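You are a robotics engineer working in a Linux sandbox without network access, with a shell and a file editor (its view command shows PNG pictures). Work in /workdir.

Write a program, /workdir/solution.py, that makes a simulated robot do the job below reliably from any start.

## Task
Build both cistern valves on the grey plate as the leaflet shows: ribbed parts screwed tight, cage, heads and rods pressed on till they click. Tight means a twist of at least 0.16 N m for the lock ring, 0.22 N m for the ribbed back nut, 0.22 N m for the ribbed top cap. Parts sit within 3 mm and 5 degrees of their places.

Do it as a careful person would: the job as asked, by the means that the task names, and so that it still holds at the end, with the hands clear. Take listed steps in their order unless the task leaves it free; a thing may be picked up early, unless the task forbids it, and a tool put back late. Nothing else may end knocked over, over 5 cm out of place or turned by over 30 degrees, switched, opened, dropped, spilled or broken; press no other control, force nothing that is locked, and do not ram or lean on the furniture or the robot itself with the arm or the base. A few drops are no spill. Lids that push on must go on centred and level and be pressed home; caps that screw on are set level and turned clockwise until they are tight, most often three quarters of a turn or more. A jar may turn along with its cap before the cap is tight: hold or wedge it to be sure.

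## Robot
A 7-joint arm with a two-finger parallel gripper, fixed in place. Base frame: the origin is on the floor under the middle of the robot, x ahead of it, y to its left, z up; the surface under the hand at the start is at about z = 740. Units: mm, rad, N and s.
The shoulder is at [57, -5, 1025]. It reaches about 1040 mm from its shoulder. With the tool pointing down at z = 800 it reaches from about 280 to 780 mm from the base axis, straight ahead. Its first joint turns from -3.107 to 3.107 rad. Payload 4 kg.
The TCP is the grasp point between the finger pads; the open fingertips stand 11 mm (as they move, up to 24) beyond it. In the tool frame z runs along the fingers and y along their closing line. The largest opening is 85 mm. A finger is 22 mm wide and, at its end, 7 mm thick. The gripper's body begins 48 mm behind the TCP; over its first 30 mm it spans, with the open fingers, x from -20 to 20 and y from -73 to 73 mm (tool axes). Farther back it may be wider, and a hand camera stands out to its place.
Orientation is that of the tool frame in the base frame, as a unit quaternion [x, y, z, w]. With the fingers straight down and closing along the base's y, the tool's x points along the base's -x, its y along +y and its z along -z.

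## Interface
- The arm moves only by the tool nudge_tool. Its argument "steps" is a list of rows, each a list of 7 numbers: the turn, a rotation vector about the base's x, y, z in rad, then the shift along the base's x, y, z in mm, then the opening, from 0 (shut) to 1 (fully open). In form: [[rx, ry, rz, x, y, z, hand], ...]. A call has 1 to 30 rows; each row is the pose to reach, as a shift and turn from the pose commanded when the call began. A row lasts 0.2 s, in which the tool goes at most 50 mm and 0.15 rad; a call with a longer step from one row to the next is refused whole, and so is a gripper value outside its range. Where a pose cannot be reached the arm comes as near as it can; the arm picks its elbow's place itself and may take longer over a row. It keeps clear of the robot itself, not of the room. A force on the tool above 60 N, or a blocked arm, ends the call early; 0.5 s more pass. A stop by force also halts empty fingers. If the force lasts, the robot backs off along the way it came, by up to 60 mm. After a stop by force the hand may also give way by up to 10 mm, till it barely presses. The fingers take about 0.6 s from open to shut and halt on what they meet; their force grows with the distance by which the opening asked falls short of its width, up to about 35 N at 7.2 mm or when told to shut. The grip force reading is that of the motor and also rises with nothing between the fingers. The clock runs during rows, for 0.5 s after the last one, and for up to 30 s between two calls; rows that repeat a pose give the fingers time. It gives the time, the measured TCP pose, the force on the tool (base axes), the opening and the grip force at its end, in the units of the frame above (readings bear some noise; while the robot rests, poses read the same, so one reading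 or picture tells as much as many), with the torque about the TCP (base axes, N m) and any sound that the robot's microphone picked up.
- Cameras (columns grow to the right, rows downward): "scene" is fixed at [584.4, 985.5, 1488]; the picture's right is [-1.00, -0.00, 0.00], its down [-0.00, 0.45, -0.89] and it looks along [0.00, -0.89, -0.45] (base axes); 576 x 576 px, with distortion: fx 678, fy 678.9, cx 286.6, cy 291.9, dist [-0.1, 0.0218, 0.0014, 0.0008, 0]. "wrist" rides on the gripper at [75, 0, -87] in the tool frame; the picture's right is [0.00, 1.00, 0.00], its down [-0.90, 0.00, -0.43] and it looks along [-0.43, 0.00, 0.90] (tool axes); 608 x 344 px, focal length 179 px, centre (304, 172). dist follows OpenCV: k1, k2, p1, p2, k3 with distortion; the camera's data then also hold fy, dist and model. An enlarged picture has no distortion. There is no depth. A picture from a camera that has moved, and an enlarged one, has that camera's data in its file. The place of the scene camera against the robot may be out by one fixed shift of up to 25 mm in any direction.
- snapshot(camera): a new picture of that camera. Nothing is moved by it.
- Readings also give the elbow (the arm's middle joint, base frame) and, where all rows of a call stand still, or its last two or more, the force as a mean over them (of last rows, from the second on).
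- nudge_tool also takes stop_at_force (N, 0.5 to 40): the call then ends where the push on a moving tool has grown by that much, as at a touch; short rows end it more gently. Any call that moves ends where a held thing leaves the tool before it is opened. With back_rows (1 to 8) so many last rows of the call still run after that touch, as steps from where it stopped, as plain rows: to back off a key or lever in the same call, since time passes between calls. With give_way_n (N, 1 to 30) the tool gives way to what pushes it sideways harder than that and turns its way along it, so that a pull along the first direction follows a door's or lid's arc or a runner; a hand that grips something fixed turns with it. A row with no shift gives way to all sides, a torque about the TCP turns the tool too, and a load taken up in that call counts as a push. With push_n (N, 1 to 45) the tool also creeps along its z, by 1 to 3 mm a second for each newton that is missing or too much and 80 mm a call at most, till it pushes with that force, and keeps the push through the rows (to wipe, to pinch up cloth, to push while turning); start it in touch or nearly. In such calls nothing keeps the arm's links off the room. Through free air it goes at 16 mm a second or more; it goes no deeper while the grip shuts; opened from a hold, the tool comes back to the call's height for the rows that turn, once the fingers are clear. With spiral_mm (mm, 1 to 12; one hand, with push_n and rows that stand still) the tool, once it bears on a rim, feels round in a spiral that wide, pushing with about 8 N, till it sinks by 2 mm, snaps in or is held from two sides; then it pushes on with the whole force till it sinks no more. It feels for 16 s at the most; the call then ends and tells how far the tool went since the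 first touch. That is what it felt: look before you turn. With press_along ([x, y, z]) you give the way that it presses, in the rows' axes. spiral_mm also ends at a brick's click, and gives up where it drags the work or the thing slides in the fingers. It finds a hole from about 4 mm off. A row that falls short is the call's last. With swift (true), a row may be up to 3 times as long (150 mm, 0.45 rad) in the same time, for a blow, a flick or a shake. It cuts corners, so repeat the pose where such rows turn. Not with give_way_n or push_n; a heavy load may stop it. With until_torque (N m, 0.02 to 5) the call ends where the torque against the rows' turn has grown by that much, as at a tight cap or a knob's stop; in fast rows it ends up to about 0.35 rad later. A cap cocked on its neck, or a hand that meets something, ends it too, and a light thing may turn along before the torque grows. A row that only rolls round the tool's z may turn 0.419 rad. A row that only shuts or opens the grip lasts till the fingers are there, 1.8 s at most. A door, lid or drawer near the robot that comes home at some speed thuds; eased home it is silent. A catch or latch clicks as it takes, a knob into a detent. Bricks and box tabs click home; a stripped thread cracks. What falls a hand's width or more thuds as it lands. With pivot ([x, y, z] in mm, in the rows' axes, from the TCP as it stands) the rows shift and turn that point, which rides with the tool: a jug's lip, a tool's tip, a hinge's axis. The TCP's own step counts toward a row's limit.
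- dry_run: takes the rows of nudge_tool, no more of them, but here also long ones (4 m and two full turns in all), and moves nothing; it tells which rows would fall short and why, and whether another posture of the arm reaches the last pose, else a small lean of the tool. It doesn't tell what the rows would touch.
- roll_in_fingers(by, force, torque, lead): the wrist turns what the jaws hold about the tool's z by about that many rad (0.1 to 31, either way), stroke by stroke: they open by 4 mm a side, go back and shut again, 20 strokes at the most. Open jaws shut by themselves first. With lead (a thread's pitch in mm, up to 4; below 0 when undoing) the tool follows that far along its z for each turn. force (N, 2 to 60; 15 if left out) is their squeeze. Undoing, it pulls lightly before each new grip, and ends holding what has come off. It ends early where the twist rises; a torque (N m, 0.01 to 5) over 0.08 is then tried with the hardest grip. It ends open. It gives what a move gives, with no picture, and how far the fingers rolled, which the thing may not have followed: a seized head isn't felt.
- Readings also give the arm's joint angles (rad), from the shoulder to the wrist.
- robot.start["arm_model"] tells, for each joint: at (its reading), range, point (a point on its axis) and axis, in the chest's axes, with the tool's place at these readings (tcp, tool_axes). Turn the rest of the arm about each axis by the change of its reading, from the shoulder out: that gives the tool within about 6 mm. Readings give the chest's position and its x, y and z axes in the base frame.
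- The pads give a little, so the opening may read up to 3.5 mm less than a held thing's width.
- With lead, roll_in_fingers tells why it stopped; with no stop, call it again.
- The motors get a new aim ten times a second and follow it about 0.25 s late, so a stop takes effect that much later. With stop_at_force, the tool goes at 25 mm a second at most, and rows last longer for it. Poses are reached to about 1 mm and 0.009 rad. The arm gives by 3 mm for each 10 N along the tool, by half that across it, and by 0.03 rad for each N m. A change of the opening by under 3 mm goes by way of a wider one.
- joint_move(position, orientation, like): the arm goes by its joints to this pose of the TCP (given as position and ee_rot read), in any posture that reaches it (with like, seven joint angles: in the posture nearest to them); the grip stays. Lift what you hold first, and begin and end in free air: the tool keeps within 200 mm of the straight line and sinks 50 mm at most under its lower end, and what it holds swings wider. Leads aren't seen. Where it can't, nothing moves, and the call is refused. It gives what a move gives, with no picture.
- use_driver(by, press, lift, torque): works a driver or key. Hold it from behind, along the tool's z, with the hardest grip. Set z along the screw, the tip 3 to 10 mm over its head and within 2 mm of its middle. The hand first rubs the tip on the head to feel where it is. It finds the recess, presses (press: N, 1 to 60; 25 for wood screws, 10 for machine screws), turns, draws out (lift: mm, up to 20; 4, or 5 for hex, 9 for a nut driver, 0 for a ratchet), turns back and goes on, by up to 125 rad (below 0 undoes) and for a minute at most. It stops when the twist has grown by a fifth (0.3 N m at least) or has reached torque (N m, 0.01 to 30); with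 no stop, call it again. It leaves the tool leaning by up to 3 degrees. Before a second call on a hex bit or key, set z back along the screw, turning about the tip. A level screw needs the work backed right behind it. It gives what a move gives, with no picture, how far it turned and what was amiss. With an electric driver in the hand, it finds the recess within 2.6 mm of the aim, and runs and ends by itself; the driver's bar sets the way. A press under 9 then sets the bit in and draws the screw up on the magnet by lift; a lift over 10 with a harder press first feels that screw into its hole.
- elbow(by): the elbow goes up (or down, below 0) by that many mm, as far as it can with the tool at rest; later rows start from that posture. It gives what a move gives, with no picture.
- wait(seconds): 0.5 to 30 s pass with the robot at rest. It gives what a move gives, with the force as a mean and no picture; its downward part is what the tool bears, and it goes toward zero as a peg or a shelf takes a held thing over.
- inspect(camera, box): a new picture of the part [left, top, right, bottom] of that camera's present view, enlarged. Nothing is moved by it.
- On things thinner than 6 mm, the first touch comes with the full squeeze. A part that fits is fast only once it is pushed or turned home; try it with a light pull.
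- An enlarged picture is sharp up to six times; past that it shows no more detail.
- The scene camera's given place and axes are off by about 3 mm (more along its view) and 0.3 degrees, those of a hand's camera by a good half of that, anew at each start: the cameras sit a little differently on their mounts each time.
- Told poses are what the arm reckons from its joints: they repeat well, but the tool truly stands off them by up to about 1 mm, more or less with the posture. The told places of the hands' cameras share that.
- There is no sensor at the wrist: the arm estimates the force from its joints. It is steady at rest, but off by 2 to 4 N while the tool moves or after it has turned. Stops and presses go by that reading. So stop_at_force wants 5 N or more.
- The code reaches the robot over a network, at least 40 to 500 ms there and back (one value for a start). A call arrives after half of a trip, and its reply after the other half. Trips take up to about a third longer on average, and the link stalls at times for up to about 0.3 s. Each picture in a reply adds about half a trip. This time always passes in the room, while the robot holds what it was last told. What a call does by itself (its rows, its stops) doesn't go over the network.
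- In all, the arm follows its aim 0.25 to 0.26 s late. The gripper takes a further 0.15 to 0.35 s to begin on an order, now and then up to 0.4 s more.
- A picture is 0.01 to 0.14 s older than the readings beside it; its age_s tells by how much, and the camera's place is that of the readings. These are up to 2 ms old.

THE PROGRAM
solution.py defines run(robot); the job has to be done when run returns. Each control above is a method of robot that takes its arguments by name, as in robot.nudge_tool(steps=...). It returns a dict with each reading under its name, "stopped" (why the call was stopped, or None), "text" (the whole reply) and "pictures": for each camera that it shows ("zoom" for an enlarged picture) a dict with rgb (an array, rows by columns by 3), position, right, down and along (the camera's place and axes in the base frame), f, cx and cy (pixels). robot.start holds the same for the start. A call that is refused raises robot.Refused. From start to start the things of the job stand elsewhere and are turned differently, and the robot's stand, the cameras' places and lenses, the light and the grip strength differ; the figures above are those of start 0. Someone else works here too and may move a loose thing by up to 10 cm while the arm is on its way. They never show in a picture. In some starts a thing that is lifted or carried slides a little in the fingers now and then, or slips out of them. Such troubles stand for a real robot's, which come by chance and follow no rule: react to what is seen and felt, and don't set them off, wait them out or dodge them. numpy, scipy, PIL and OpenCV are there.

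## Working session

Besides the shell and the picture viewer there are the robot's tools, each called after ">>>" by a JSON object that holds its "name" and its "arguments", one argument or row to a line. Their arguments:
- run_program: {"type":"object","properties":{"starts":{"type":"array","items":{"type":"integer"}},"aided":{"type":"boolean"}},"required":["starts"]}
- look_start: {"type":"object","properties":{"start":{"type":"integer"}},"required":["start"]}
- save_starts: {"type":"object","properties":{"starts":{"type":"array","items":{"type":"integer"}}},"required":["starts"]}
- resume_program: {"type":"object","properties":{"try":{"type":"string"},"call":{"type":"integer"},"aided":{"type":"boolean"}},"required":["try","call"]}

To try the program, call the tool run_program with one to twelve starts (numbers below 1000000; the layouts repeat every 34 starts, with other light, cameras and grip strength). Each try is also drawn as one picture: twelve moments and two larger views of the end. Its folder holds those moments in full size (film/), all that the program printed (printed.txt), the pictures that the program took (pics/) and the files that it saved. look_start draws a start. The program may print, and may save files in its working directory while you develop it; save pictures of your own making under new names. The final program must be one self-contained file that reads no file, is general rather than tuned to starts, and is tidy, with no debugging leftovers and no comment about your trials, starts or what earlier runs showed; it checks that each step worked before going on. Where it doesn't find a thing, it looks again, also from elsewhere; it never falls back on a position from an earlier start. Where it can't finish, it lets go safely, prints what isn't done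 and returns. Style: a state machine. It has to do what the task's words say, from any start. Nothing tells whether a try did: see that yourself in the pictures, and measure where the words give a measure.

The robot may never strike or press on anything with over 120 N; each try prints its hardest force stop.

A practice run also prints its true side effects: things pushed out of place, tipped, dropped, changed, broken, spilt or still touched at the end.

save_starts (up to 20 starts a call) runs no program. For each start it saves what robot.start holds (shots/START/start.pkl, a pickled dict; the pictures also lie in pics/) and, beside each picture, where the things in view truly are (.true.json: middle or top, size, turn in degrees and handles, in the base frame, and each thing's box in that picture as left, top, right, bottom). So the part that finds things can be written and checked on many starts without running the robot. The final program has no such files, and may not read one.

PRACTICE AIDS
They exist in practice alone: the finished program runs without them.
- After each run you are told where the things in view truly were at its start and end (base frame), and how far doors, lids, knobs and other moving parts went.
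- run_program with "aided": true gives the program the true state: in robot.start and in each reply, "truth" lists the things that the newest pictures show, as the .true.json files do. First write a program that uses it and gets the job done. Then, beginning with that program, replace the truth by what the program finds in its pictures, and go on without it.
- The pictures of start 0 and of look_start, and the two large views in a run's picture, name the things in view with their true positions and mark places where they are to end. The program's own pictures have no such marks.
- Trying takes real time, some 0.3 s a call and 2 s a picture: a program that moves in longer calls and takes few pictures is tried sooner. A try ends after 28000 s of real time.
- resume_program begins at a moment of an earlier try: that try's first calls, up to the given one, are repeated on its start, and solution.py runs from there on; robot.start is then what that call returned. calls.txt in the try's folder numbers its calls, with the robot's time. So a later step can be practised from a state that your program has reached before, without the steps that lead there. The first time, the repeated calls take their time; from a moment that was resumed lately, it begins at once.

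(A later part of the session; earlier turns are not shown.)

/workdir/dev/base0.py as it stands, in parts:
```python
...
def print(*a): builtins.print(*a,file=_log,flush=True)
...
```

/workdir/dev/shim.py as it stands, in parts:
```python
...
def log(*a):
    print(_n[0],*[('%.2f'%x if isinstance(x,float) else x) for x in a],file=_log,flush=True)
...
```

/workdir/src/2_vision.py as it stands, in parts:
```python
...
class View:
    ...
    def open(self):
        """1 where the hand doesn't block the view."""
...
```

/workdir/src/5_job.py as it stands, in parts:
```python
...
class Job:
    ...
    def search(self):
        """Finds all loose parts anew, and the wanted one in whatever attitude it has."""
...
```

```bash
cd /workdir && tmp/S 027_start4 0 330 150| grep -v 'found\| hold \|CHOOSE\|== PICK\|== CARRY\|== INSERT\|gripped\|== REL' | uniq | head -90
```

```text
2 == SURVEY None 1 clicks 0 real 2
23 == CALIBRATE None 1 clicks 0 real 38
39 cal [1.08 -1.62 1.52] [-0.08 -0.17 -0.09] [388.13 -389.78 740. ] [313.92 -463.86 740. ] 104.85 {'flush': ([384.39, -391.16, 740. ]), 'fill': ([311.
39 == APPROACH rubber washer 1 clicks 0 real 76
43 loose rubber washer 0.76 [0.89 0.95 0. ] TRUE d [-0.1 -0.2 0.1] foot 0 yaw 113 tilt 0
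45 loose rubber washer 0.72 [-0.12 -0.12 0. ] TRUE d [-0.2 -0.3 0.1] foot 0 yaw 113 tilt 0
50 == LINE_UP rubber washer 1 clicks 0 real 95
51 held rubber washer 0.61 [-1.21 0.63 0.01] TRUE d [-0.5 0.5 -2.1] foot 156 yaw 108 tilt 1
53 insert foot 68.50 low 66.81
54 == CHECK rubber washer 1 clicks 0 real 105
61 check rubber washer 0.63 -0.14 [0.58 0.74 0. ] TRUE d [-0.5 -1.1 0.1] foot 20 yaw 114 tilt 0
61 == APPROACH flush seal 1 clicks 0 real 115
65 loose flush seal 0.75 [0.67 0.65 0. ] TRUE d [-0.3 0.2 -0.4] foot 0 yaw 115 tilt 0
67 loose flush seal 0.74 [0.06 0.1 0. ] TRUE d [-0.2 0.3 -0.4] foot 0 yaw 115 tilt 0
73 == LINE_UP flush seal 1 clicks 0 real 137
74 held flush seal 0.63 [0.05 0.78 0. ] TRUE d [-1. -0.4 -0.4] foot 105 yaw 76 tilt 1
76 insert foot 31.80 low 32
77 == CHECK flush seal 1 clicks 0 real 147
89 check flush seal 0.65 0.06 [0.52 -0.4 0. ] TRUE d [-0.4 -1.2 -0.4] foot 32 yaw 76 tilt 0
89 == APPROACH ribbed back nut 1 clicks 0 real 162
94 loose ribbed back nut 0.48 [1.47 -0.39 0. ] TRUE d [-0.4 -1.1 -0.4] foot 0 yaw 5 tilt 0
96 loose ribbed back nut 0.01 [-3.01 -0.52 0. ] TRUE d [-49.4 24.4 -0.4] foot 0 yaw 10 tilt 0
96 == APPROACH ribbed back nut 2 clicks 0 real 175
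101 loose ribbed back nut 0.00 [-6.08 -1.37 0. ] TRUE d [-52.5 23.6 -0.4] foot 0 yaw 10 tilt 0
101 == SEARCH ribbed back nut 1 clicks 0 real 180
139 tumbled ribbed back nut 0.61 0.03 TRUE d [-0.3 -0.4 0.6] foot 0 yaw 10 tilt 0
139 == APPROACH ribbed back nut 3 clicks 0 real 248
144 loose ribbed back nut 0.53 [-0.16 -0.02 0. ] TRUE d [-0.4 -0.5 -0.4] foot 0 yaw 10 tilt 0
146 loose ribbed back nut 0.53 [0.32 -0.07 0. ] TRUE d [-0.1 -0.5 -0.4] foot 0 yaw 10 tilt 0
152 == RECOVER ribbed back nut 1 clicks 0 real 271
154 dropped ribbed back nut TRUE d [261.0, -411.0, 754.0] foot -3 yaw 7 tilt 19
154 == CHECK ribbed back nut 1 clicks 0 real 276
160 check ribbed back nut 0.38 -10.11 [-0.18 -0.14 -10.11] TRUE d [52.7 -53. 12.5] foot -3 yaw 7 tilt 19
160 == APPROACH overflow pipe 1 clicks 0 real 285
163 loose overflow pipe 0.63 [0.59 0.44 0. ] TRUE d [-0.6 -0.8 0.2] foot 0 yaw -172 tilt 0
165 loose overflow pipe 0.56 [0.11 0.08 0. ] TRUE d [-0.5 -0.7 0.2] foot 0 yaw -172 tilt 0
171 == LINE_UP overflow pipe 1 clicks 0 real 305
172 held overflow pipe 0.39 [-0.02 0.21 0. ] TRUE d [-0.1 -0.1 -0.4] foot 105 yaw -179 tilt 0
174 insert foot 35.60 low 36
175 == CHECK overflow pipe 1 clicks 0 real 314
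183 check overflow pipe 0.77 0.28 [-0.41 0.22 0. ] TRUE d [-0.8 -1. -0.8] foot 36 yaw -179 tilt 0
183 == APPROACH blue float 1 clicks 0 real 323
187 loose blue float 0.75 [0.99 0.01 0. ] TRUE d [-0.4 -0.6 -0.4] foot 0 yaw -116 tilt 0
189 loose blue float 0.76 [0.29 0.52 0. ] TRUE d [-0.2 -0.1 -0.4] foot 0 yaw -116 tilt 0
194 == LINE_UP blue float 1 clicks 0 real 340
195 held blue float 0.57 [-0.27 0.83 0. ] TRUE d [-0.7 -0.1 -0.8] foot 155 yaw -93 tilt 0
198 insert foot 44.30 low 45
199 == CHECK blue float 1 clicks 0 real 352
204 check blue float 0.70 -15.67 [-0.11 -0.31 -15.67] TRUE d [-1.2 -1.2 -0. ] foot 29 yaw -104 tilt 0
204 == APPROACH weight ring 1 clicks 0 real 360
209 loose weight ring 0.59 [0.96 0.45 0. ] TRUE d [-0.2 -0.3 -0.4] foot 0 yaw -86 tilt 0
211 loose weight ring 0.54 [-0.04 0.33 0. ] TRUE d [-0.3 0.1 -0.4] foot 0 yaw -86 tilt 0
216 == LINE_UP weight ring 1 clicks 0 real 380
217 held weight ring 0.57 [0.28 0.59 -0. ] TRUE d [-0.4 -1. -0.6] foot 190 yaw -110 tilt 0
219 insert foot 105.30 low 103.94
220 == CHECK weight ring 1 clicks 0 real 391
227 check weight ring 0.69 0.94 [-0.96 -0.87 0. ] TRUE d [-0.8 -0.7 -0.4] foot 40 yaw -113 tilt 0
227 == APPROACH inlet filter 1 clicks 0 real 401
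231 loose inlet filter 0.65 [0.45 0.53 0. ] TRUE d [-0.6 -0.1 0.5] foot 0 yaw 35 tilt 0
233 loose inlet filter 0.66 [0.3 -0.14 0. ] TRUE d [-0.3 -0.2 0.5] foot 0 yaw 35 tilt 0
239 == LINE_UP inlet filter 1 clicks 0 real 425
240 held inlet filter 0.52 [-0.22 0.68 -0.07] TRUE d [-0.4 -0.3 -0.5] foot 155 yaw 36 tilt 1
242 insert foot 111.00 low 111
243 == CHECK inlet filter 1 clicks 0 real 433
250 check inlet filter 0.74 0.39 [-0.01 -0.11 0. ] TRUE d [-0.1 -1. 0.5] foot 111 yaw 36 tilt 0
250 == APPROACH yellow float 1 clicks 0 real 444
254 loose yellow float 0.80 [0.5 0.59 0. ] TRUE d [-0.8 -0.8 -0.4] foot 0 yaw 62 tilt 0
256 loose yellow float 0.74 [0.09 0.06 0. ] TRUE d [-0.7 -0.7 -0.4] foot 0 yaw 62 tilt 0
261 == LINE_UP yellow float 1 clicks 0 real 466
262 held yellow float 0.71 [-0.13 0.89 -0. ] TRUE d [-0.7 -0.1 -0.5] foot 191 yaw 71 tilt 0
265 insert foot 88.90 low 86.57
266 == CHECK yellow float 1 clicks 0 real 478
271 check yellow float 0.70 0.15 [-0.78 0.11 0. ] TRUE d [-0.6 -0.7 -0.4] foot 52 yaw 68 tilt 0
271 == APPROACH inlet head 1 clicks 0 real 487
275 loose inlet head 0.53 [0.18 0.06 0. ] TRUE d [-1. -0.5 0.2] foot 0 yaw 9 tilt 0
277 loose inlet head 0.40 [0.89 0.77 0. ] TRUE d [-0.1 0.2 0.2] foot 0 yaw 9 tilt 0
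283 == LINE_UP inlet head 1 clicks 0 real 522
284 held inlet head 0.26 [-1.18 0.64 0.01] TRUE d [-0.8 0.2 -1. ] foot 168 yaw -111 tilt 0
286 insert foot 121.79 low 122.30
286 == CLICK inlet head 1 clicks 0 real 530
289 == CHECK inlet head 1 clicks 1 real 541
296 check inlet head 0.41 0.61 [0.12 0.29 0. ] TRUE d [-1. -0.6 -0.8] foot 117 yaw -111 tilt 0
296 == APPROACH valve cage 1 clicks 1 real 551
300 loose valve cage 0.56 [0.51 0.24 0. ] TRUE d [-0.6 -1. -0.3] foot 0 yaw 55 tilt 0
302 loose valve cage 0.50 [0.23 0.12 0. ] TRUE d [-0.4 -0.9 -0.3] foot 0 yaw 55 tilt 0
307 == LINE_UP valve cage 1 clicks 1 real 573
308 held valve cage 0.26 [0.14 0.65 0. ] TRUE d [-0.5 -0.6 -0.8] foot 191 yaw 40 tilt 0
311 insert foot 24.00 low 24
311 == CLICK valve cage 1 clicks 2 real 590
312 == CHECK valve cage 1 clicks 2 real 591
```

```bash
cd /workdir && tmp/L 027_start4 147 152 260; tmp/L 027_start4 77 88 200;  tmp/S 027_start4 330 600 150| grep -v 'found\| hold \|CHOOSE\|== PICK\|== CARRY\|== INSERT\|gripped\|== REL\|^ ' | uniq | head -60; grep -n "passed its limit" runs/027_start4/log.txt | cut -c1-250
```

```text
147   > nudge {n:1,last:[0,0,0,0,0,0,0.0]} [248.5,-366.7,768.8] F [-0.84,1.07,2.17] T [-0.17,-0.26,-0.05] w 34.90 40.00 q3,6,7 [0.02,0.5,-0.25] t 265.90  
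148 gripped ribbed back nut TRUE d [ 0.6 -0.6 -0.4] foot 0 yaw 10 tilt 0
149   > nudge {n:4,last:[0,0,0,0,0,25.0,0.0]} [248.5,-366.9,793.7] F [-1.1,0.9,1.3] T [-0.29,-0.22,-0.18] w 34.90 40.00 q3,6,7 [0.02,0.57,-0.25] t 267.40  
149 == CARRY ribbed back nut 1 clicks 0 real 265
150   > nudge {n:6,last:[0,0,0,0,0,120,0.0]} [247.8,-366.8,913.9] F [-0.1,1.6,0.8] T [-0.17,-0.11,-0.02] w 34.90 39.60 q3,6,7 [0.01,0.92,-0.27] t 269.40  
151   > joint {} [313.8,-464.0,923.2] F [-0.5,0.4,0.6] T [-0.12,-0.12,-0.03] w 0.00 31.80 q3,6,7 [0.02,1.14,-0.0] t 271.80 the held thing left the tool; the commanded pose is now the measured one {heard:thud}
152   > wait {seconds:0.8} [313.7,-464.0,923.3] F [-0.55,0.39,0.67] T [-0.09,-0.12,-0.04] w 0.00 32.10 q3,6,7 [0.02,1.14,-0.0] t 273.10  
152 == RECOVER ribbed back nut 1 clicks 0 real 271
77   > nudge {n:1,last:[0,0,0,0,0,0,0.42]} [389.0,-389.3,801.5] F [0.42,0.01,-0.28] T [-0.14,0.22,-0.04] w 36.50 0.00 q3,6,7 [0.03,0.79,0.06] t 150.20  
77 == CHECK flush seal 1 clicks 0 real 147
78   > nudge {n:5,last:[0,0,0,0,0,105.0,0.42]} [388.7,-388.1,906.4] F [-0.3,1.5,-1.1] T [-0.09,-0.03,-0.02] w 36.50 0.10 q3,6,7 [0.04,1.04,0.06] t 151.80  
79   > joint {} [388.2,-389.9,905.8] F [-0.2,2.5,-0.8] T [-0.4,-0.05,0.0] w 36.50 0.00 q3,6,7 [0.04,1.05,0.06] t 152.50  
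80   > nudge {n:1,last:[0,0,0,0,0,0,1.0]} [388.1,-389.8,905.8] F [-0.18,2.52,-0.82] T [-0.39,-0.13,0.0] w 84.80 0.10 q3,6,7 [0.04,1.05,0.06] t 153.90  
81   > nudge {n:3,last:[0,0,0,0,0,-31.2,1.0]} [388.5,-390,874.9] F [0.3,1.6,-1.1] T [-0.42,0.32,-0.01] w 84.80 0.10 q3,6,7 [0.04,0.97,0.07] t 155.10  
82   > nudge {n:2,last:[0,0,0,0,0,30,1.0]} [387.8,-389.4,905.3] F [0.1,-0.7,-1.7] T [0.08,0.1,0.01] w 84.80 0.10 q3,6,7 [0.02,1.04,0.05] t 156.10  
83   > joint {} [388.1,-389.5,905.0] F [0.2,-0.6,-1.6] T [0.03,0.14,0.0] w 84.80 0.00 q3,6,7 [0.02,1.04,0.05] t 156.80  
84   > nudge {n:3,last:[0,0,0,0,0,-30,1.0]} [388.2,-389.5,875.1] F [-0.4,0,-2.2] T [0.01,0.17,-0.05] w 84.80 0.20 q3,6,7 [0.02,0.96,0.05] t 158.00  
86   > nudge {n:2,last:[0,0,0,0,0,30,1.0]} [388.2,-389.7,905.4] F [-0.6,0,-1.9] T [0.09,-0.05,-0.03] w 84.80 0.10 q3,6,7 [0.02,1.04,0.05] t 159.10  
87   > joint {} [388.5,-389.8,905.0] F [-2.3,1.9,0.1] T [-0.52,-0.23,0.18] w 84.80 0.00 q3,6,7 [0.04,1.04,-1.93] t 165.60  
88   > nudge {n:3,last:[0,0,0,0,0,-30,1.0]} [388.4,-389.9,875.2] F [-1.9,1.0,0.4] T [-0.48,-0.18,0.46] w 84.80 0.10 q3,6,7 [0.04,0.96,-1.93] t 166.70  
330 held lock ring 0.57 [0.17 0.39 0. ] TRUE d [-0.9 0.1 -0. ] foot 191 yaw -166 tilt 0
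332 insert foot 129.40 low 129.30
333 == RUN_DOWN lock ring 1 clicks 2 real 627
350 rub 12 4.75 foot 127.13 twist -0.18
351 rubbed lock ring REL 163.00 base 56.00 40.00 TRUE d [-8.9 6.2 -17.7] foot 142 yaw -141 tilt 5
364 rub 12 4.75 foot 97.13 twist -0.14
365 rubbed lock ring REL 156.00 base 65.00 23.00 TRUE d [-6.9 6.2 -31.7] foot 126 yaw -139 tilt 5
378 rub 12 4.75 foot 96.73 twist 0.07
379 rubbed lock ring REL 235.00 base -29.00 24.00 TRUE d [-3.9 1.2 -31.1] foot 127 yaw -154 tilt 2
393 rub 12 4.75 foot 34.23 twist 0.52
394 rubbed lock ring REL 224.00 base -168.00 24.00 TRUE d [-4.9 -5.8 -94.6] foot 127 yaw 56 tilt 4
394 == TIGHTEN_RING lock ring 1 clicks 1 real 861
415 twist 0.01 missing 1
416 twisted lock ring REL 224.00 base 160.00 24.00 TRUE d [0.1 -0.8 -92.6] foot 127 yaw 24 tilt 0
416 == TIGHTEN_RING lock ring 2 clicks 1 real 905
436 twist -0.10 missing 1
437 twisted lock ring REL 223.00 base 126.00 24.00 TRUE d [0.1 -0.8 -92.6] foot 127 yaw -11 tilt 0
437 == TIGHTEN_RING lock ring 3 clicks 1 real 940
455 twist -0.08 missing 1
456 twisted lock ring REL 223.00 base 92.00 24.00 TRUE d [0.1 -0.8 -92.6] foot 127 yaw -45 tilt 0
456 == TIGHTEN_RING lock ring 4 clicks 1 real 970
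476 twist 0.04 missing 1
477 twisted lock ring REL 223.00 base 58.00 24.00 TRUE d [-0.9 -0.8 -92.6] foot 127 yaw -79 tilt 0
477 == TIGHTEN_RING lock ring 5 clicks 1 real 1010
497 twist -0.01 missing 1
498 twisted lock ring REL 223.00 base 23.00 24.00 TRUE d [-0.9 0.2 -92.6] foot 127 yaw -114 tilt 0
498 == TIGHTEN_RING lock ring 6 clicks 1 real 1044
517 twist -0.01 missing 1
518 twisted lock ring REL 222.00 base -10.00 24.00 TRUE d [0.1 -0.8 -92.6] foot 127 yaw -148 tilt 0
518 == TIGHTEN_RING lock ring 7 clicks 1 real 1077
538 twist 0.11 missing 1
539 twisted lock ring REL 207.00 base -29.00 24.00 TRUE d [-0.9 -0.8 -92.6] foot 127 yaw 178 tilt 0
539 == TIGHTEN_RING lock ring 8 clicks 1 real 1112
551 Traceback (most recent call last):
<run_path>.Trouble: something stops the arm on its way

553 END real 1135
507:387   > nudge {'n': 22, 'last': [0.0, 0.0, 0.0, 60.18, 7.16, 7.7, 0.42]} [354.1, -349.4, 810.8] F [-4.5, 0.9, 5.3] T [-0.52, -0.29, 0.1] w 36.50 0.00 q3,6,7 [-0.34, 0.74, -2.43] t 734.50 stopped in row 21: the force on the tool passed its limit a
512:392   > nudge {'n': 8, 'last': [-0.0, -0.0, 2.38, 0.0, 0.0, 0.0, 0.42]} [330.0, -394.8, 814.3] F [-5.4, 1.9, 5.1] T [-0.72, -0.45, -0.3] w 36.50 0.10 q3,6,7 [-0.48, 0.9, -1.77] t 742.00 stopped in row 5: the force on the tool passed its limit at 
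686:543   > nudge {'n': 6, 'last': [0.0, 0.0, 0.0, 0.0, 0.0, -90.0, 0.42]} [390.1, -391.5, 909.2] F [-2.0, 2.5, 6.7] T [0.1, -0.15, 0.0] w 35.20 0.50 q3,6,7 [0.02, 1.04, 0.01] t 962.30 stopped in row 4: the force on the tool passed its limit at 75 N 
690:547   > nudge {'n': 8, 'last': [0.0, 0.0, 0.0, 0.0, 0.0, -135.0, 0.42]} [390.7, -391.2, 909.1] F [-2.0, 2.9, 6.6] T [-0.23, 0.09, -0.21] w 35.80 0.10 q3,6,7 [0.04, 1.03, 0.02] t 967.70 stopped in row 6: the force on the tool passed its limit at 8
694:551   > nudge {'n': 8, 'last': [0.0, 0.0, 0.0, 0.0, 0.0, -135.0, 0.42]} [389.4, -391.9, 909.3] F [-1.7, 2.5, 6.3] T [0.02, 0.12, -0.07] w 35.80 0.30 q3,6,7 [0.02, 1.03, 0.01] t 972.70 stopped in row 6: the force on the tool passed its limit at 88
```

```bash
cd /workdir && tmp/L 027_start4 331 392 215 | grep -v '> wait' | sed 's/; the commanded pose.*measured one//' | head -48
```

```text
331   > nudge {n:4,last:[0,0,0,0.2,0.37,-13.0,0.0]} [388.3,-388.9,941.8] F [1.0,-0.4,-0.7] T [-0.05,0.11,0.12] w 51.50 39.40 q3,6,7 [0.02,1.15,-0.02] t 614.60  
331 == INSERT lock ring 1 clicks 2 real 622
332   > nudge {saf:7,n:17,last:[0,0,0,0,0,-47.3,0.0]} [388.9,-388.6,893.1] F [-0.3,-0.8,-1.5] T [0.03,-0.2,-0.02] w 51.50 39.80 q3,6,7 [0.02,1.02,-0.01] t 618.60  
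332 insert foot 129.40 low 129.30
332 == RELEASE lock ring 1 clicks 2 real 626
333   > nudge {n:1,last:[0,0,0,0,0,0,0.75]} [388.8,-388.9,894.1] F [-1.21,-0.25,0.52] T [0.12,-0.13,-0.09] w 64.60 0.20 q3,6,7 [0.02,1.02,-0.01] t 619.80  
333 == RUN_DOWN lock ring 1 clicks 2 real 627
334   > nudge {n:2,last:[0,0,0,0,0,30,0.75]} [388.7,-388.7,924.2] F [1.0,0.2,0.2] T [-0.01,0.22,-0.2] w 64.60 0.00 q3,6,7 [0.02,1.1,-0.01] t 620.80  
335   > joint {} [388.8,-388.8,923.9] F [0.9,0.6,0.0] T [-0.07,0.1,-0.21] w 64.60 0.00 q3,6,7 [0.02,1.1,0.0] t 621.60  
336   > nudge {n:1,last:[0,0,0,0,0,0,0.42]} [388.8,-388.8,923.9] F [0.88,0.7,0.02] T [-0.13,0.12,-0.27] w 35.50 0.10 q3,6,7 [0.02,1.1,0.0] t 622.70  
337   > nudge {n:2,last:[0,0,0,0,0,-5.03,0.42]} [388.7,-389.0,918.8] F [-0.5,0.4,0.4] T [-0.11,0.03,0.05] w 35.50 0.10 q3,6,7 [0.02,1.09,0.0] t 623.70  
338   > nudge {n:8,last:[0,0,2.38,0,0,0,0.42]} [387.7,-389.1,919.0] F [-2.0,0.3,1.0] T [-0.01,-0.32,-0.17] w 35.50 0.00 q3,6,7 [-1.2,1.36,1.72] t 626.40  
339   > nudge {n:4,last:[0,0,0,0,0,-7.0,0.42]} [388.5,-389.6,912.4] F [-2.2,0.7,1.9] T [-0.26,-0.18,-0.15] w 35.50 0.10 q3,6,7 [-1.2,1.34,1.72] t 627.70  
340   > nudge {push_n:12,n:27,last:[0,0,1.53,0,0,0,0.42]} [386.9,-388.7,909.2] F [-1.1,-1.8,13.3] T [-0.67,-0.38,0.12] w 35.80 1.10 q3,6,7 [0.14,1.03,-2.29] t 636.70  {heard:pop}
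344   > nudge {push_n:1,n:8,last:[0,0,0,0,0,0,0.42]} [388.0,-388.4,909.4] F [-2.04,0.2,4.07] T [-0.81,-0.26,0.15] w 35.50 0.10 q3,6,7 [0.15,1.06,-2.29] t 642.10  
345   > nudge {n:4,last:[0,0,0,0.98,-1.16,7.59,0.42]} [388.4,-389.7,917.7] F [-2.1,1.0,0.7] T [-0.52,-0.21,0.33] w 35.50 0.10 q3,6,7 [0.15,1.08,-2.29] t 643.50  
349   > nudge {n:8,last:[0,0,2.38,0,0,0,0.42]} [388.3,-390,917.3] F [0.3,1.0,1.3] T [-0.27,-0.01,-0.07] w 35.50 0.10 q3,6,7 [-1.54,1.59,-0.82] t 649.10  
350   > joint {} [379.9,-375.7,907.7] F [-15.9,23.8,-3.1] T [0.1,0.47,-0.03] w 38.10 4.00 q3,6,7 [0.01,1.1,0.01] t 653.80  
350 rub 12 4.75 foot 127.13 twist -0.18
351 rubbed lock ring REL 163.00 base 56.00 40.00 TRUE d [ -8.9   6.2 -17.7] foot 142 yaw -141 tilt 5
352   > nudge {n:8,last:[0,0,2.38,0,0,0,0.42]} [386.7,-404.7,918.9] F [-0.8,-24.0,-0.9] T [-0.85,-0.41,-0.39] w 38.40 6.80 q3,6,7 [-1.19,1.35,1.71] t 656.50  
353   > nudge {n:4,last:[0,0,0,0,0,-7.0,0.42]} [386.7,-404.7,917.8] F [-2.2,-23.2,10.1] T [-0.73,-0.28,-0.1] w 38.40 7.30 q3,6,7 [-1.19,1.34,1.71] t 657.90  
354   > nudge {push_n:12,n:27,last:[0,0,1.53,0,0,0,0.42]} [382.2,-368.7,879.7] F [-0.3,4.2,1.5] T [-0.39,-0.06,-0.02] w 35.50 1.80 q3,6,7 [-0.39,0.95,-0.74] t 664.20 stopped in row 19:the held thing left the tool; t
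358   > nudge {push_n:1,n:8,last:[0,0,0,0,0,0,0.42]} [382.3,-368.8,879.4] F [0.49,4.28,2.73] T [-0.38,0.01,-0.09] w 35.50 1.50 q3,6,7 [-0.39,0.95,-0.74] t 669.60  
359   > nudge {n:16,last:[0.01,0.01,-1.87,5.99,-21.15,7.67,0.42]} [405.4,-391.0,888.7] F [24.9,-5.1,-1.8] T [-0.36,-0.47,0.31] w 38.40 10.00 q3,6,7 [0.1,0.99,-2.3] t 673.40  
363   > nudge {n:8,last:[0,0,2.38,0,0,0,0.42]} [376.8,-377.0,886.4] F [-22.1,28.9,8.3] T [0.18,0.49,-0.15] w 38.70 10.80 q3,6,7 [-1.1,1.27,-0.66] t 679.20  
364   > joint {} [377.6,-375.3,879.3] F [-17.7,24.4,-3.7] T [0,0.21,-0.18] w 38.10 7.20 q3,6,7 [0.01,1.01,0.01] t 682.80  
364 rub 12 4.75 foot 97.13 twist -0.14
365 rubbed lock ring REL 156.00 base 65.00 23.00 TRUE d [ -6.9   6.2 -31.7] foot 126 yaw -139 tilt 5
366   > nudge {n:8,last:[0,0,2.38,0,0,0,0.42]} [386.7,-406.9,888.4] F [2.6,-27.2,-3.3] T [-0.28,-0.39,-0.41] w 38.40 8.50 q3,6,7 [-1.12,1.26,1.71] t 685.50  
367   > nudge {n:4,last:[0,0,0,0,0,-7.0,0.42]} [386.6,-407.0,888.4] F [-0.3,-25.3,8.9] T [-0.22,-0.26,-0.36] w 38.40 8.80 q3,6,7 [-1.12,1.26,1.72] t 686.90  
368   > nudge {push_n:12,n:27,last:[0,0,1.53,0,0,0,0.42]} [408.1,-389.1,878.7] F [32.3,-8.4,1.6] T [-0.52,-0.35,0.6] w 38.70 10.30 q3,6,7 [0.21,0.95,-2.23] t 695.90  
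372   > nudge {push_n:1,n:8,last:[0,0,0,0,0,0,0.42]} [408.1,-389.6,879.0] F [28.85,-4.97,-9.42] T [-0.75,-0.48,0.36] w 38.70 10.60 q3,6,7 [0.22,0.97,-2.23] t 701.30  
373   > nudge {n:3,last:[0,0,0,-1.88,2.24,1.81,0.42]} [408.0,-389.5,879.2] F [31.8,-8.2,-14.7] T [-0.75,-0.55,0.36] w 38.70 9.70 q3,6,7 [0.22,0.97,-2.23] t 702.50  
377   > nudge {n:8,last:[0,0,2.38,0,0,0,0.42]} [379.5,-379.1,885.0] F [-20.1,22.1,9.5] T [-0.07,0.27,-0.07] w 38.70 11.10 q3,6,7 [-1.45,1.49,-0.83] t 708.00  
378   > joint {} [371.1,-362.8,874.0] F [-2.2,0.4,3.8] T [-0.08,0.14,-0.18] w 36.50 0.40 q3,6,7 [-1.06,1.08,-0.64] t 710.40 the held thing left the tool 
378 rub 12 4.75 foot 96.73 twist 0.07
379 rubbed lock ring REL 235.00 base -29.00 24.00 TRUE d [ -3.9   1.2 -31.1] foot 127 yaw -154 tilt 2
380   > nudge {n:8,last:[-0,0,2.38,0,0,0,0.42]} [340.8,-404.8,875.5] F [-6.1,-0.8,3.4] T [-0.24,-0.26,-0.05] w 35.80 0.00 q3,6,7 [-1.57,1.47,1.7] t 714.10 stopped in row 8:the arm was blocked (hand on something outs
381   > nudge {n:4,last:[0,0,0,0,0,-7.0,0.42]} [341.3,-405.8,873.8] F [-7.4,-3.1,11.5] T [-0.16,-0.35,-0.13] w 35.80 0.00 q3,6,7 [-1.57,1.47,1.7] t 715.50  
382   > nudge {push_n:12,n:27,last:[-0,-0,1.53,0,0,0,0.42]} [313.7,-367.0,803.8] F [-2.7,-0.5,2.5] T [-0.39,-0.37,0.21] w 36.50 0.00 q3,6,7 [-0.32,0.83,-2.41] t 724.50  
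386   > nudge {push_n:1,n:8,last:[0,0,0,0,0,0,0.42]} [314.0,-367.5,803.7] F [-2.93,-0.69,2.72] T [-0.39,-0.31,0.2] w 36.50 0.00 q3,6,7 [-0.32,0.83,-2.4] t 729.80  
387   > nudge {n:22,last:[0,0,0,60.18,7.16,7.7,0.42]} [354.1,-349.4,810.8] F [-4.5,0.9,5.3] T [-0.52,-0.29,0.1] w 36.50 0.00 q3,6,7 [-0.34,0.74,-2.43] t 734.50 stopped in row 21:the force on the tool passed its limi
388   > nudge {n:9,last:[0.04,0.11,0.01,17.0,-13.4,0.7,0.42]} [349.7,-349.6,813.0] F [-31.1,20.4,16.2] T [-1.6,-1.76,-0.31] w 35.20 0.10 q3,6,7 [-0.28,0.91,-2.48] t 736.90  
392   > nudge {n:8,last:[-0,-0,2.38,0,0,0,0.42]} [330,-394.8,814.3] F [-5.4,1.9,5.1] T [-0.72,-0.45,-0.3] w 36.50 0.10 q3,6,7 [-0.48,0.9,-1.77] t 742.00 stopped in row 5:the force on the tool passed its limit at 67 
```

```bash
cd /workdir && cat > tmp/dq.py <<'EOF'
import re,sys,ast
for run in sys.argv[1:]:
    prev=None; out=[]
    for l in open(f'/workdir/runs/{run}/log.txt'):
        m=re.search(r"> (\w+) (\{.*?\}) \[.*q3,6,7 (\[.*?\]) t ([\d.]+)",l)
        if not m: continue
        o=ast.literal_eval(m[2]); q=ast.literal_eval(m[3]); t=float(m[4])
        if prev and 'last' in o and abs(o['last'][2])>.5: out.append('n%d rz%.1f q7 %.1f>%.1f q3 %.2f>%.2f'%(o['n'],o['last'][2],prev[2],q[2],prev[0],q[0]))
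        prev=q
    print(run,' | '.join(out[:14]))
EOF
python3 tmp/dq.py 010_start40 010_start74 021_start74 022_start74; grep -o "joints allow[^]]*]" -m2 runs/*/printed.txt runs/008_start6/log.txt | head -3
```

```text
010_start40 n8 rz-1.2 q7 0.9>-0.1 q3 -0.00>0.29 | n8 rz-1.2 q7 -0.1>-1.2 q3 0.29>0.58 | n8 rz-1.2 q7 -1.2>-2.2 q3 0.58>0.85 | n25 rz-0.8 q7 -2.2>2.4 q3 0.85>-0.84 | n8 rz-1.2 q7 2.8>1.7 q3 0.00>0.27 | n8 rz-1.2 q7 1.7>0.7 q3 0.27>0.56 | n8 rz-1.2 q7 0.7>-0.4 q3 0.56>0.84 | n8 rz-1.2 q7 -0.4>-1.1 q3 0.84>1.05 | n8 rz-1.2 q7 -1.1>-2.2 q3 1.05>1.27 | n25 rz-0.6 q7 -2.2>2.4 q3 1.27>-0.81 | n8 rz-1.2 q7 2.8>1.7 q3 0.00>0.27 | n8 rz-1.2 q7 1.7>0.7 q3 0.27>0.57 | n8 rz-1.2 q7 0.7>-0.4 q3 0.57>0.85 | n8 rz-1.2 q7 -0.4>-1.4 q3 0.85>1.13
010_start74 n8 rz-1.2 q7 0.0>-1.0 q3 0.02>0.32 | n8 rz-1.2 q7 -1.0>-2.1 q3 0.32>0.61 | n8 rz-1.2 q7 -2.1>-3.1 q3 0.61>1.06 | n8 rz-1.2 q7 2.8>1.8 q3 0.00>0.30 | n8 rz-1.2 q7 1.8>0.7 q3 0.30>0.58 | n8 rz-1.2 q7 0.7>-0.4 q3 0.58>0.85 | n8 rz-1.2 q7 -0.4>-1.5 q3 0.85>1.09 | n8 rz-1.2 q7 -1.5>-2.6 q3 1.09>1.30 | n8 rz-1.2 q7 2.8>1.8 q3 0.00>0.29 | n8 rz-1.2 q7 1.8>0.7 q3 0.29>0.59 | n8 rz-1.2 q7 0.7>-0.4 q3 0.59>0.86 | n8 rz-1.2 q7 -0.4>-1.5 q3 0.86>1.09 | n8 rz-1.2 q7 -1.5>-2.6 q3 1.09>1.29 | n8 rz-1.2 q7 2.8>1.8 q3 -0.00>0.29
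021_start74 n20 rz2.4 q7 0.0>2.1 q3 0.02>-0.53 | n27 rz1.5 q7 2.4>-1.9 q3 -0.04>0.99 | n16 rz-1.5 q7 -1.9>1.8 q3 1.00>-1.20 | n27 rz1.5 q7 1.8>-2.4 q3 -1.20>0.04 | n16 rz-1.5 q7 -2.4>1.8 q3 0.04>-1.20 | n27 rz1.5 q7 1.8>-2.4 q3 -1.19>0.04 | n16 rz-1.5 q7 -2.4>1.8 q3 0.04>-1.20 | n27 rz1.5 q7 1.8>-2.4 q3 -1.19>0.04 | n11 rz2.9 q7 -2.4>-0.1 q3 0.04>-1.32 | n18 rz-1.0 q7 -0.1>-1.0 q3 -1.31>-1.09 | n6 rz1.0 q7 -1.0>-0.1 q3 -1.08>-1.36 | n18 rz-1.0 q7 -0.1>-1.1 q3 -1.35>-1.13 | n6 rz1.0 q7 -1.0>-0.1 q3 -1.12>-1.32 | n18 rz-1.0 q7 -0.1>-1.0 q3 -1.32>-1.09
022_start74 n11 rz-0.8 q7 0.4>-0.3 q3 -0.01>0.19 | n11 rz-0.8 q7 0.4>-0.3 q3 0.00>0.20 | n11 rz-0.8 q7 0.4>-0.3 q3 0.01>0.21 | n11 rz-0.8 q7 0.4>-0.3 q3 0.01>0.21 | n11 rz-0.8 q7 0.4>-0.3 q3 0.02>0.22 | n11 rz-0.8 q7 0.4>-0.3 q3 0.02>0.23 | n11 rz-0.8 q7 0.4>-0.3 q3 0.00>0.20 | n11 rz-0.8 q7 0.4>-0.3 q3 0.01>0.21 | n11 rz-0.8 q7 0.4>-0.3 q3 0.02>0.22
runs/003_start0/printed.txt:joints allow a turn about the tool's z of: [0.0, -6.283]
runs/003_start0/printed.txt:joints allow a turn about the tool's z of", 'chest position', 'chest axes', 'pictures']
runs/008_start6/log.txt:joints allow a turn about the tool's z of: [3.665, -3.665]
```

```bash
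cd /workdir && ls && wc -l src/*.py && cat build.sh
```

```text
__pycache__
build.sh
dev
pics
runs
shots
solution.py
src
src_old
start0
tmp
  334 src/1_model.py
  369 src/2_vision.py
  167 src/3_arm.py
  183 src/4_bench.py
  578 src/5_job.py
 1631 total
#!/bin/bash
# build.sh            -> final solution.py (log()/#dev lines stripped)
# build.sh dev [extra.py|-] [run call]  -> with shim; optionally with the state saved at that call of that run
cd /workdir
if [ -z "$1" ]; then cat src/[1-9]_*.py | grep -v '#dev$' | grep -v '^ *log(' > solution.py
else cat src/[1-9]_*.py dev/shim.py > solution.py
  if [ -n "$2" ] && [ "$2" != - ]; then cat $2 >> solution.py; fi
  if [ -n "$3" ]; then python3 - $3 $4 >> solution.py <<'PY'
import sys,pickle,gzip,base64,glob
d=glob.glob(f'/workdir/runs/{sys.argv[1]}')[0]; f=open(d+'/states.pkl','rb')
while True:
    st=pickle.load(f)
    if st['n']==int(sys.argv[2]): break
print('STATE=%r'%base64.b64encode(gzip.compress(pickle.dumps((st,pickle.load(gzip.open(d+'/plan.gz')))))).decode())
PY
  fi
fi
python3 -m py_compile solution.py
```

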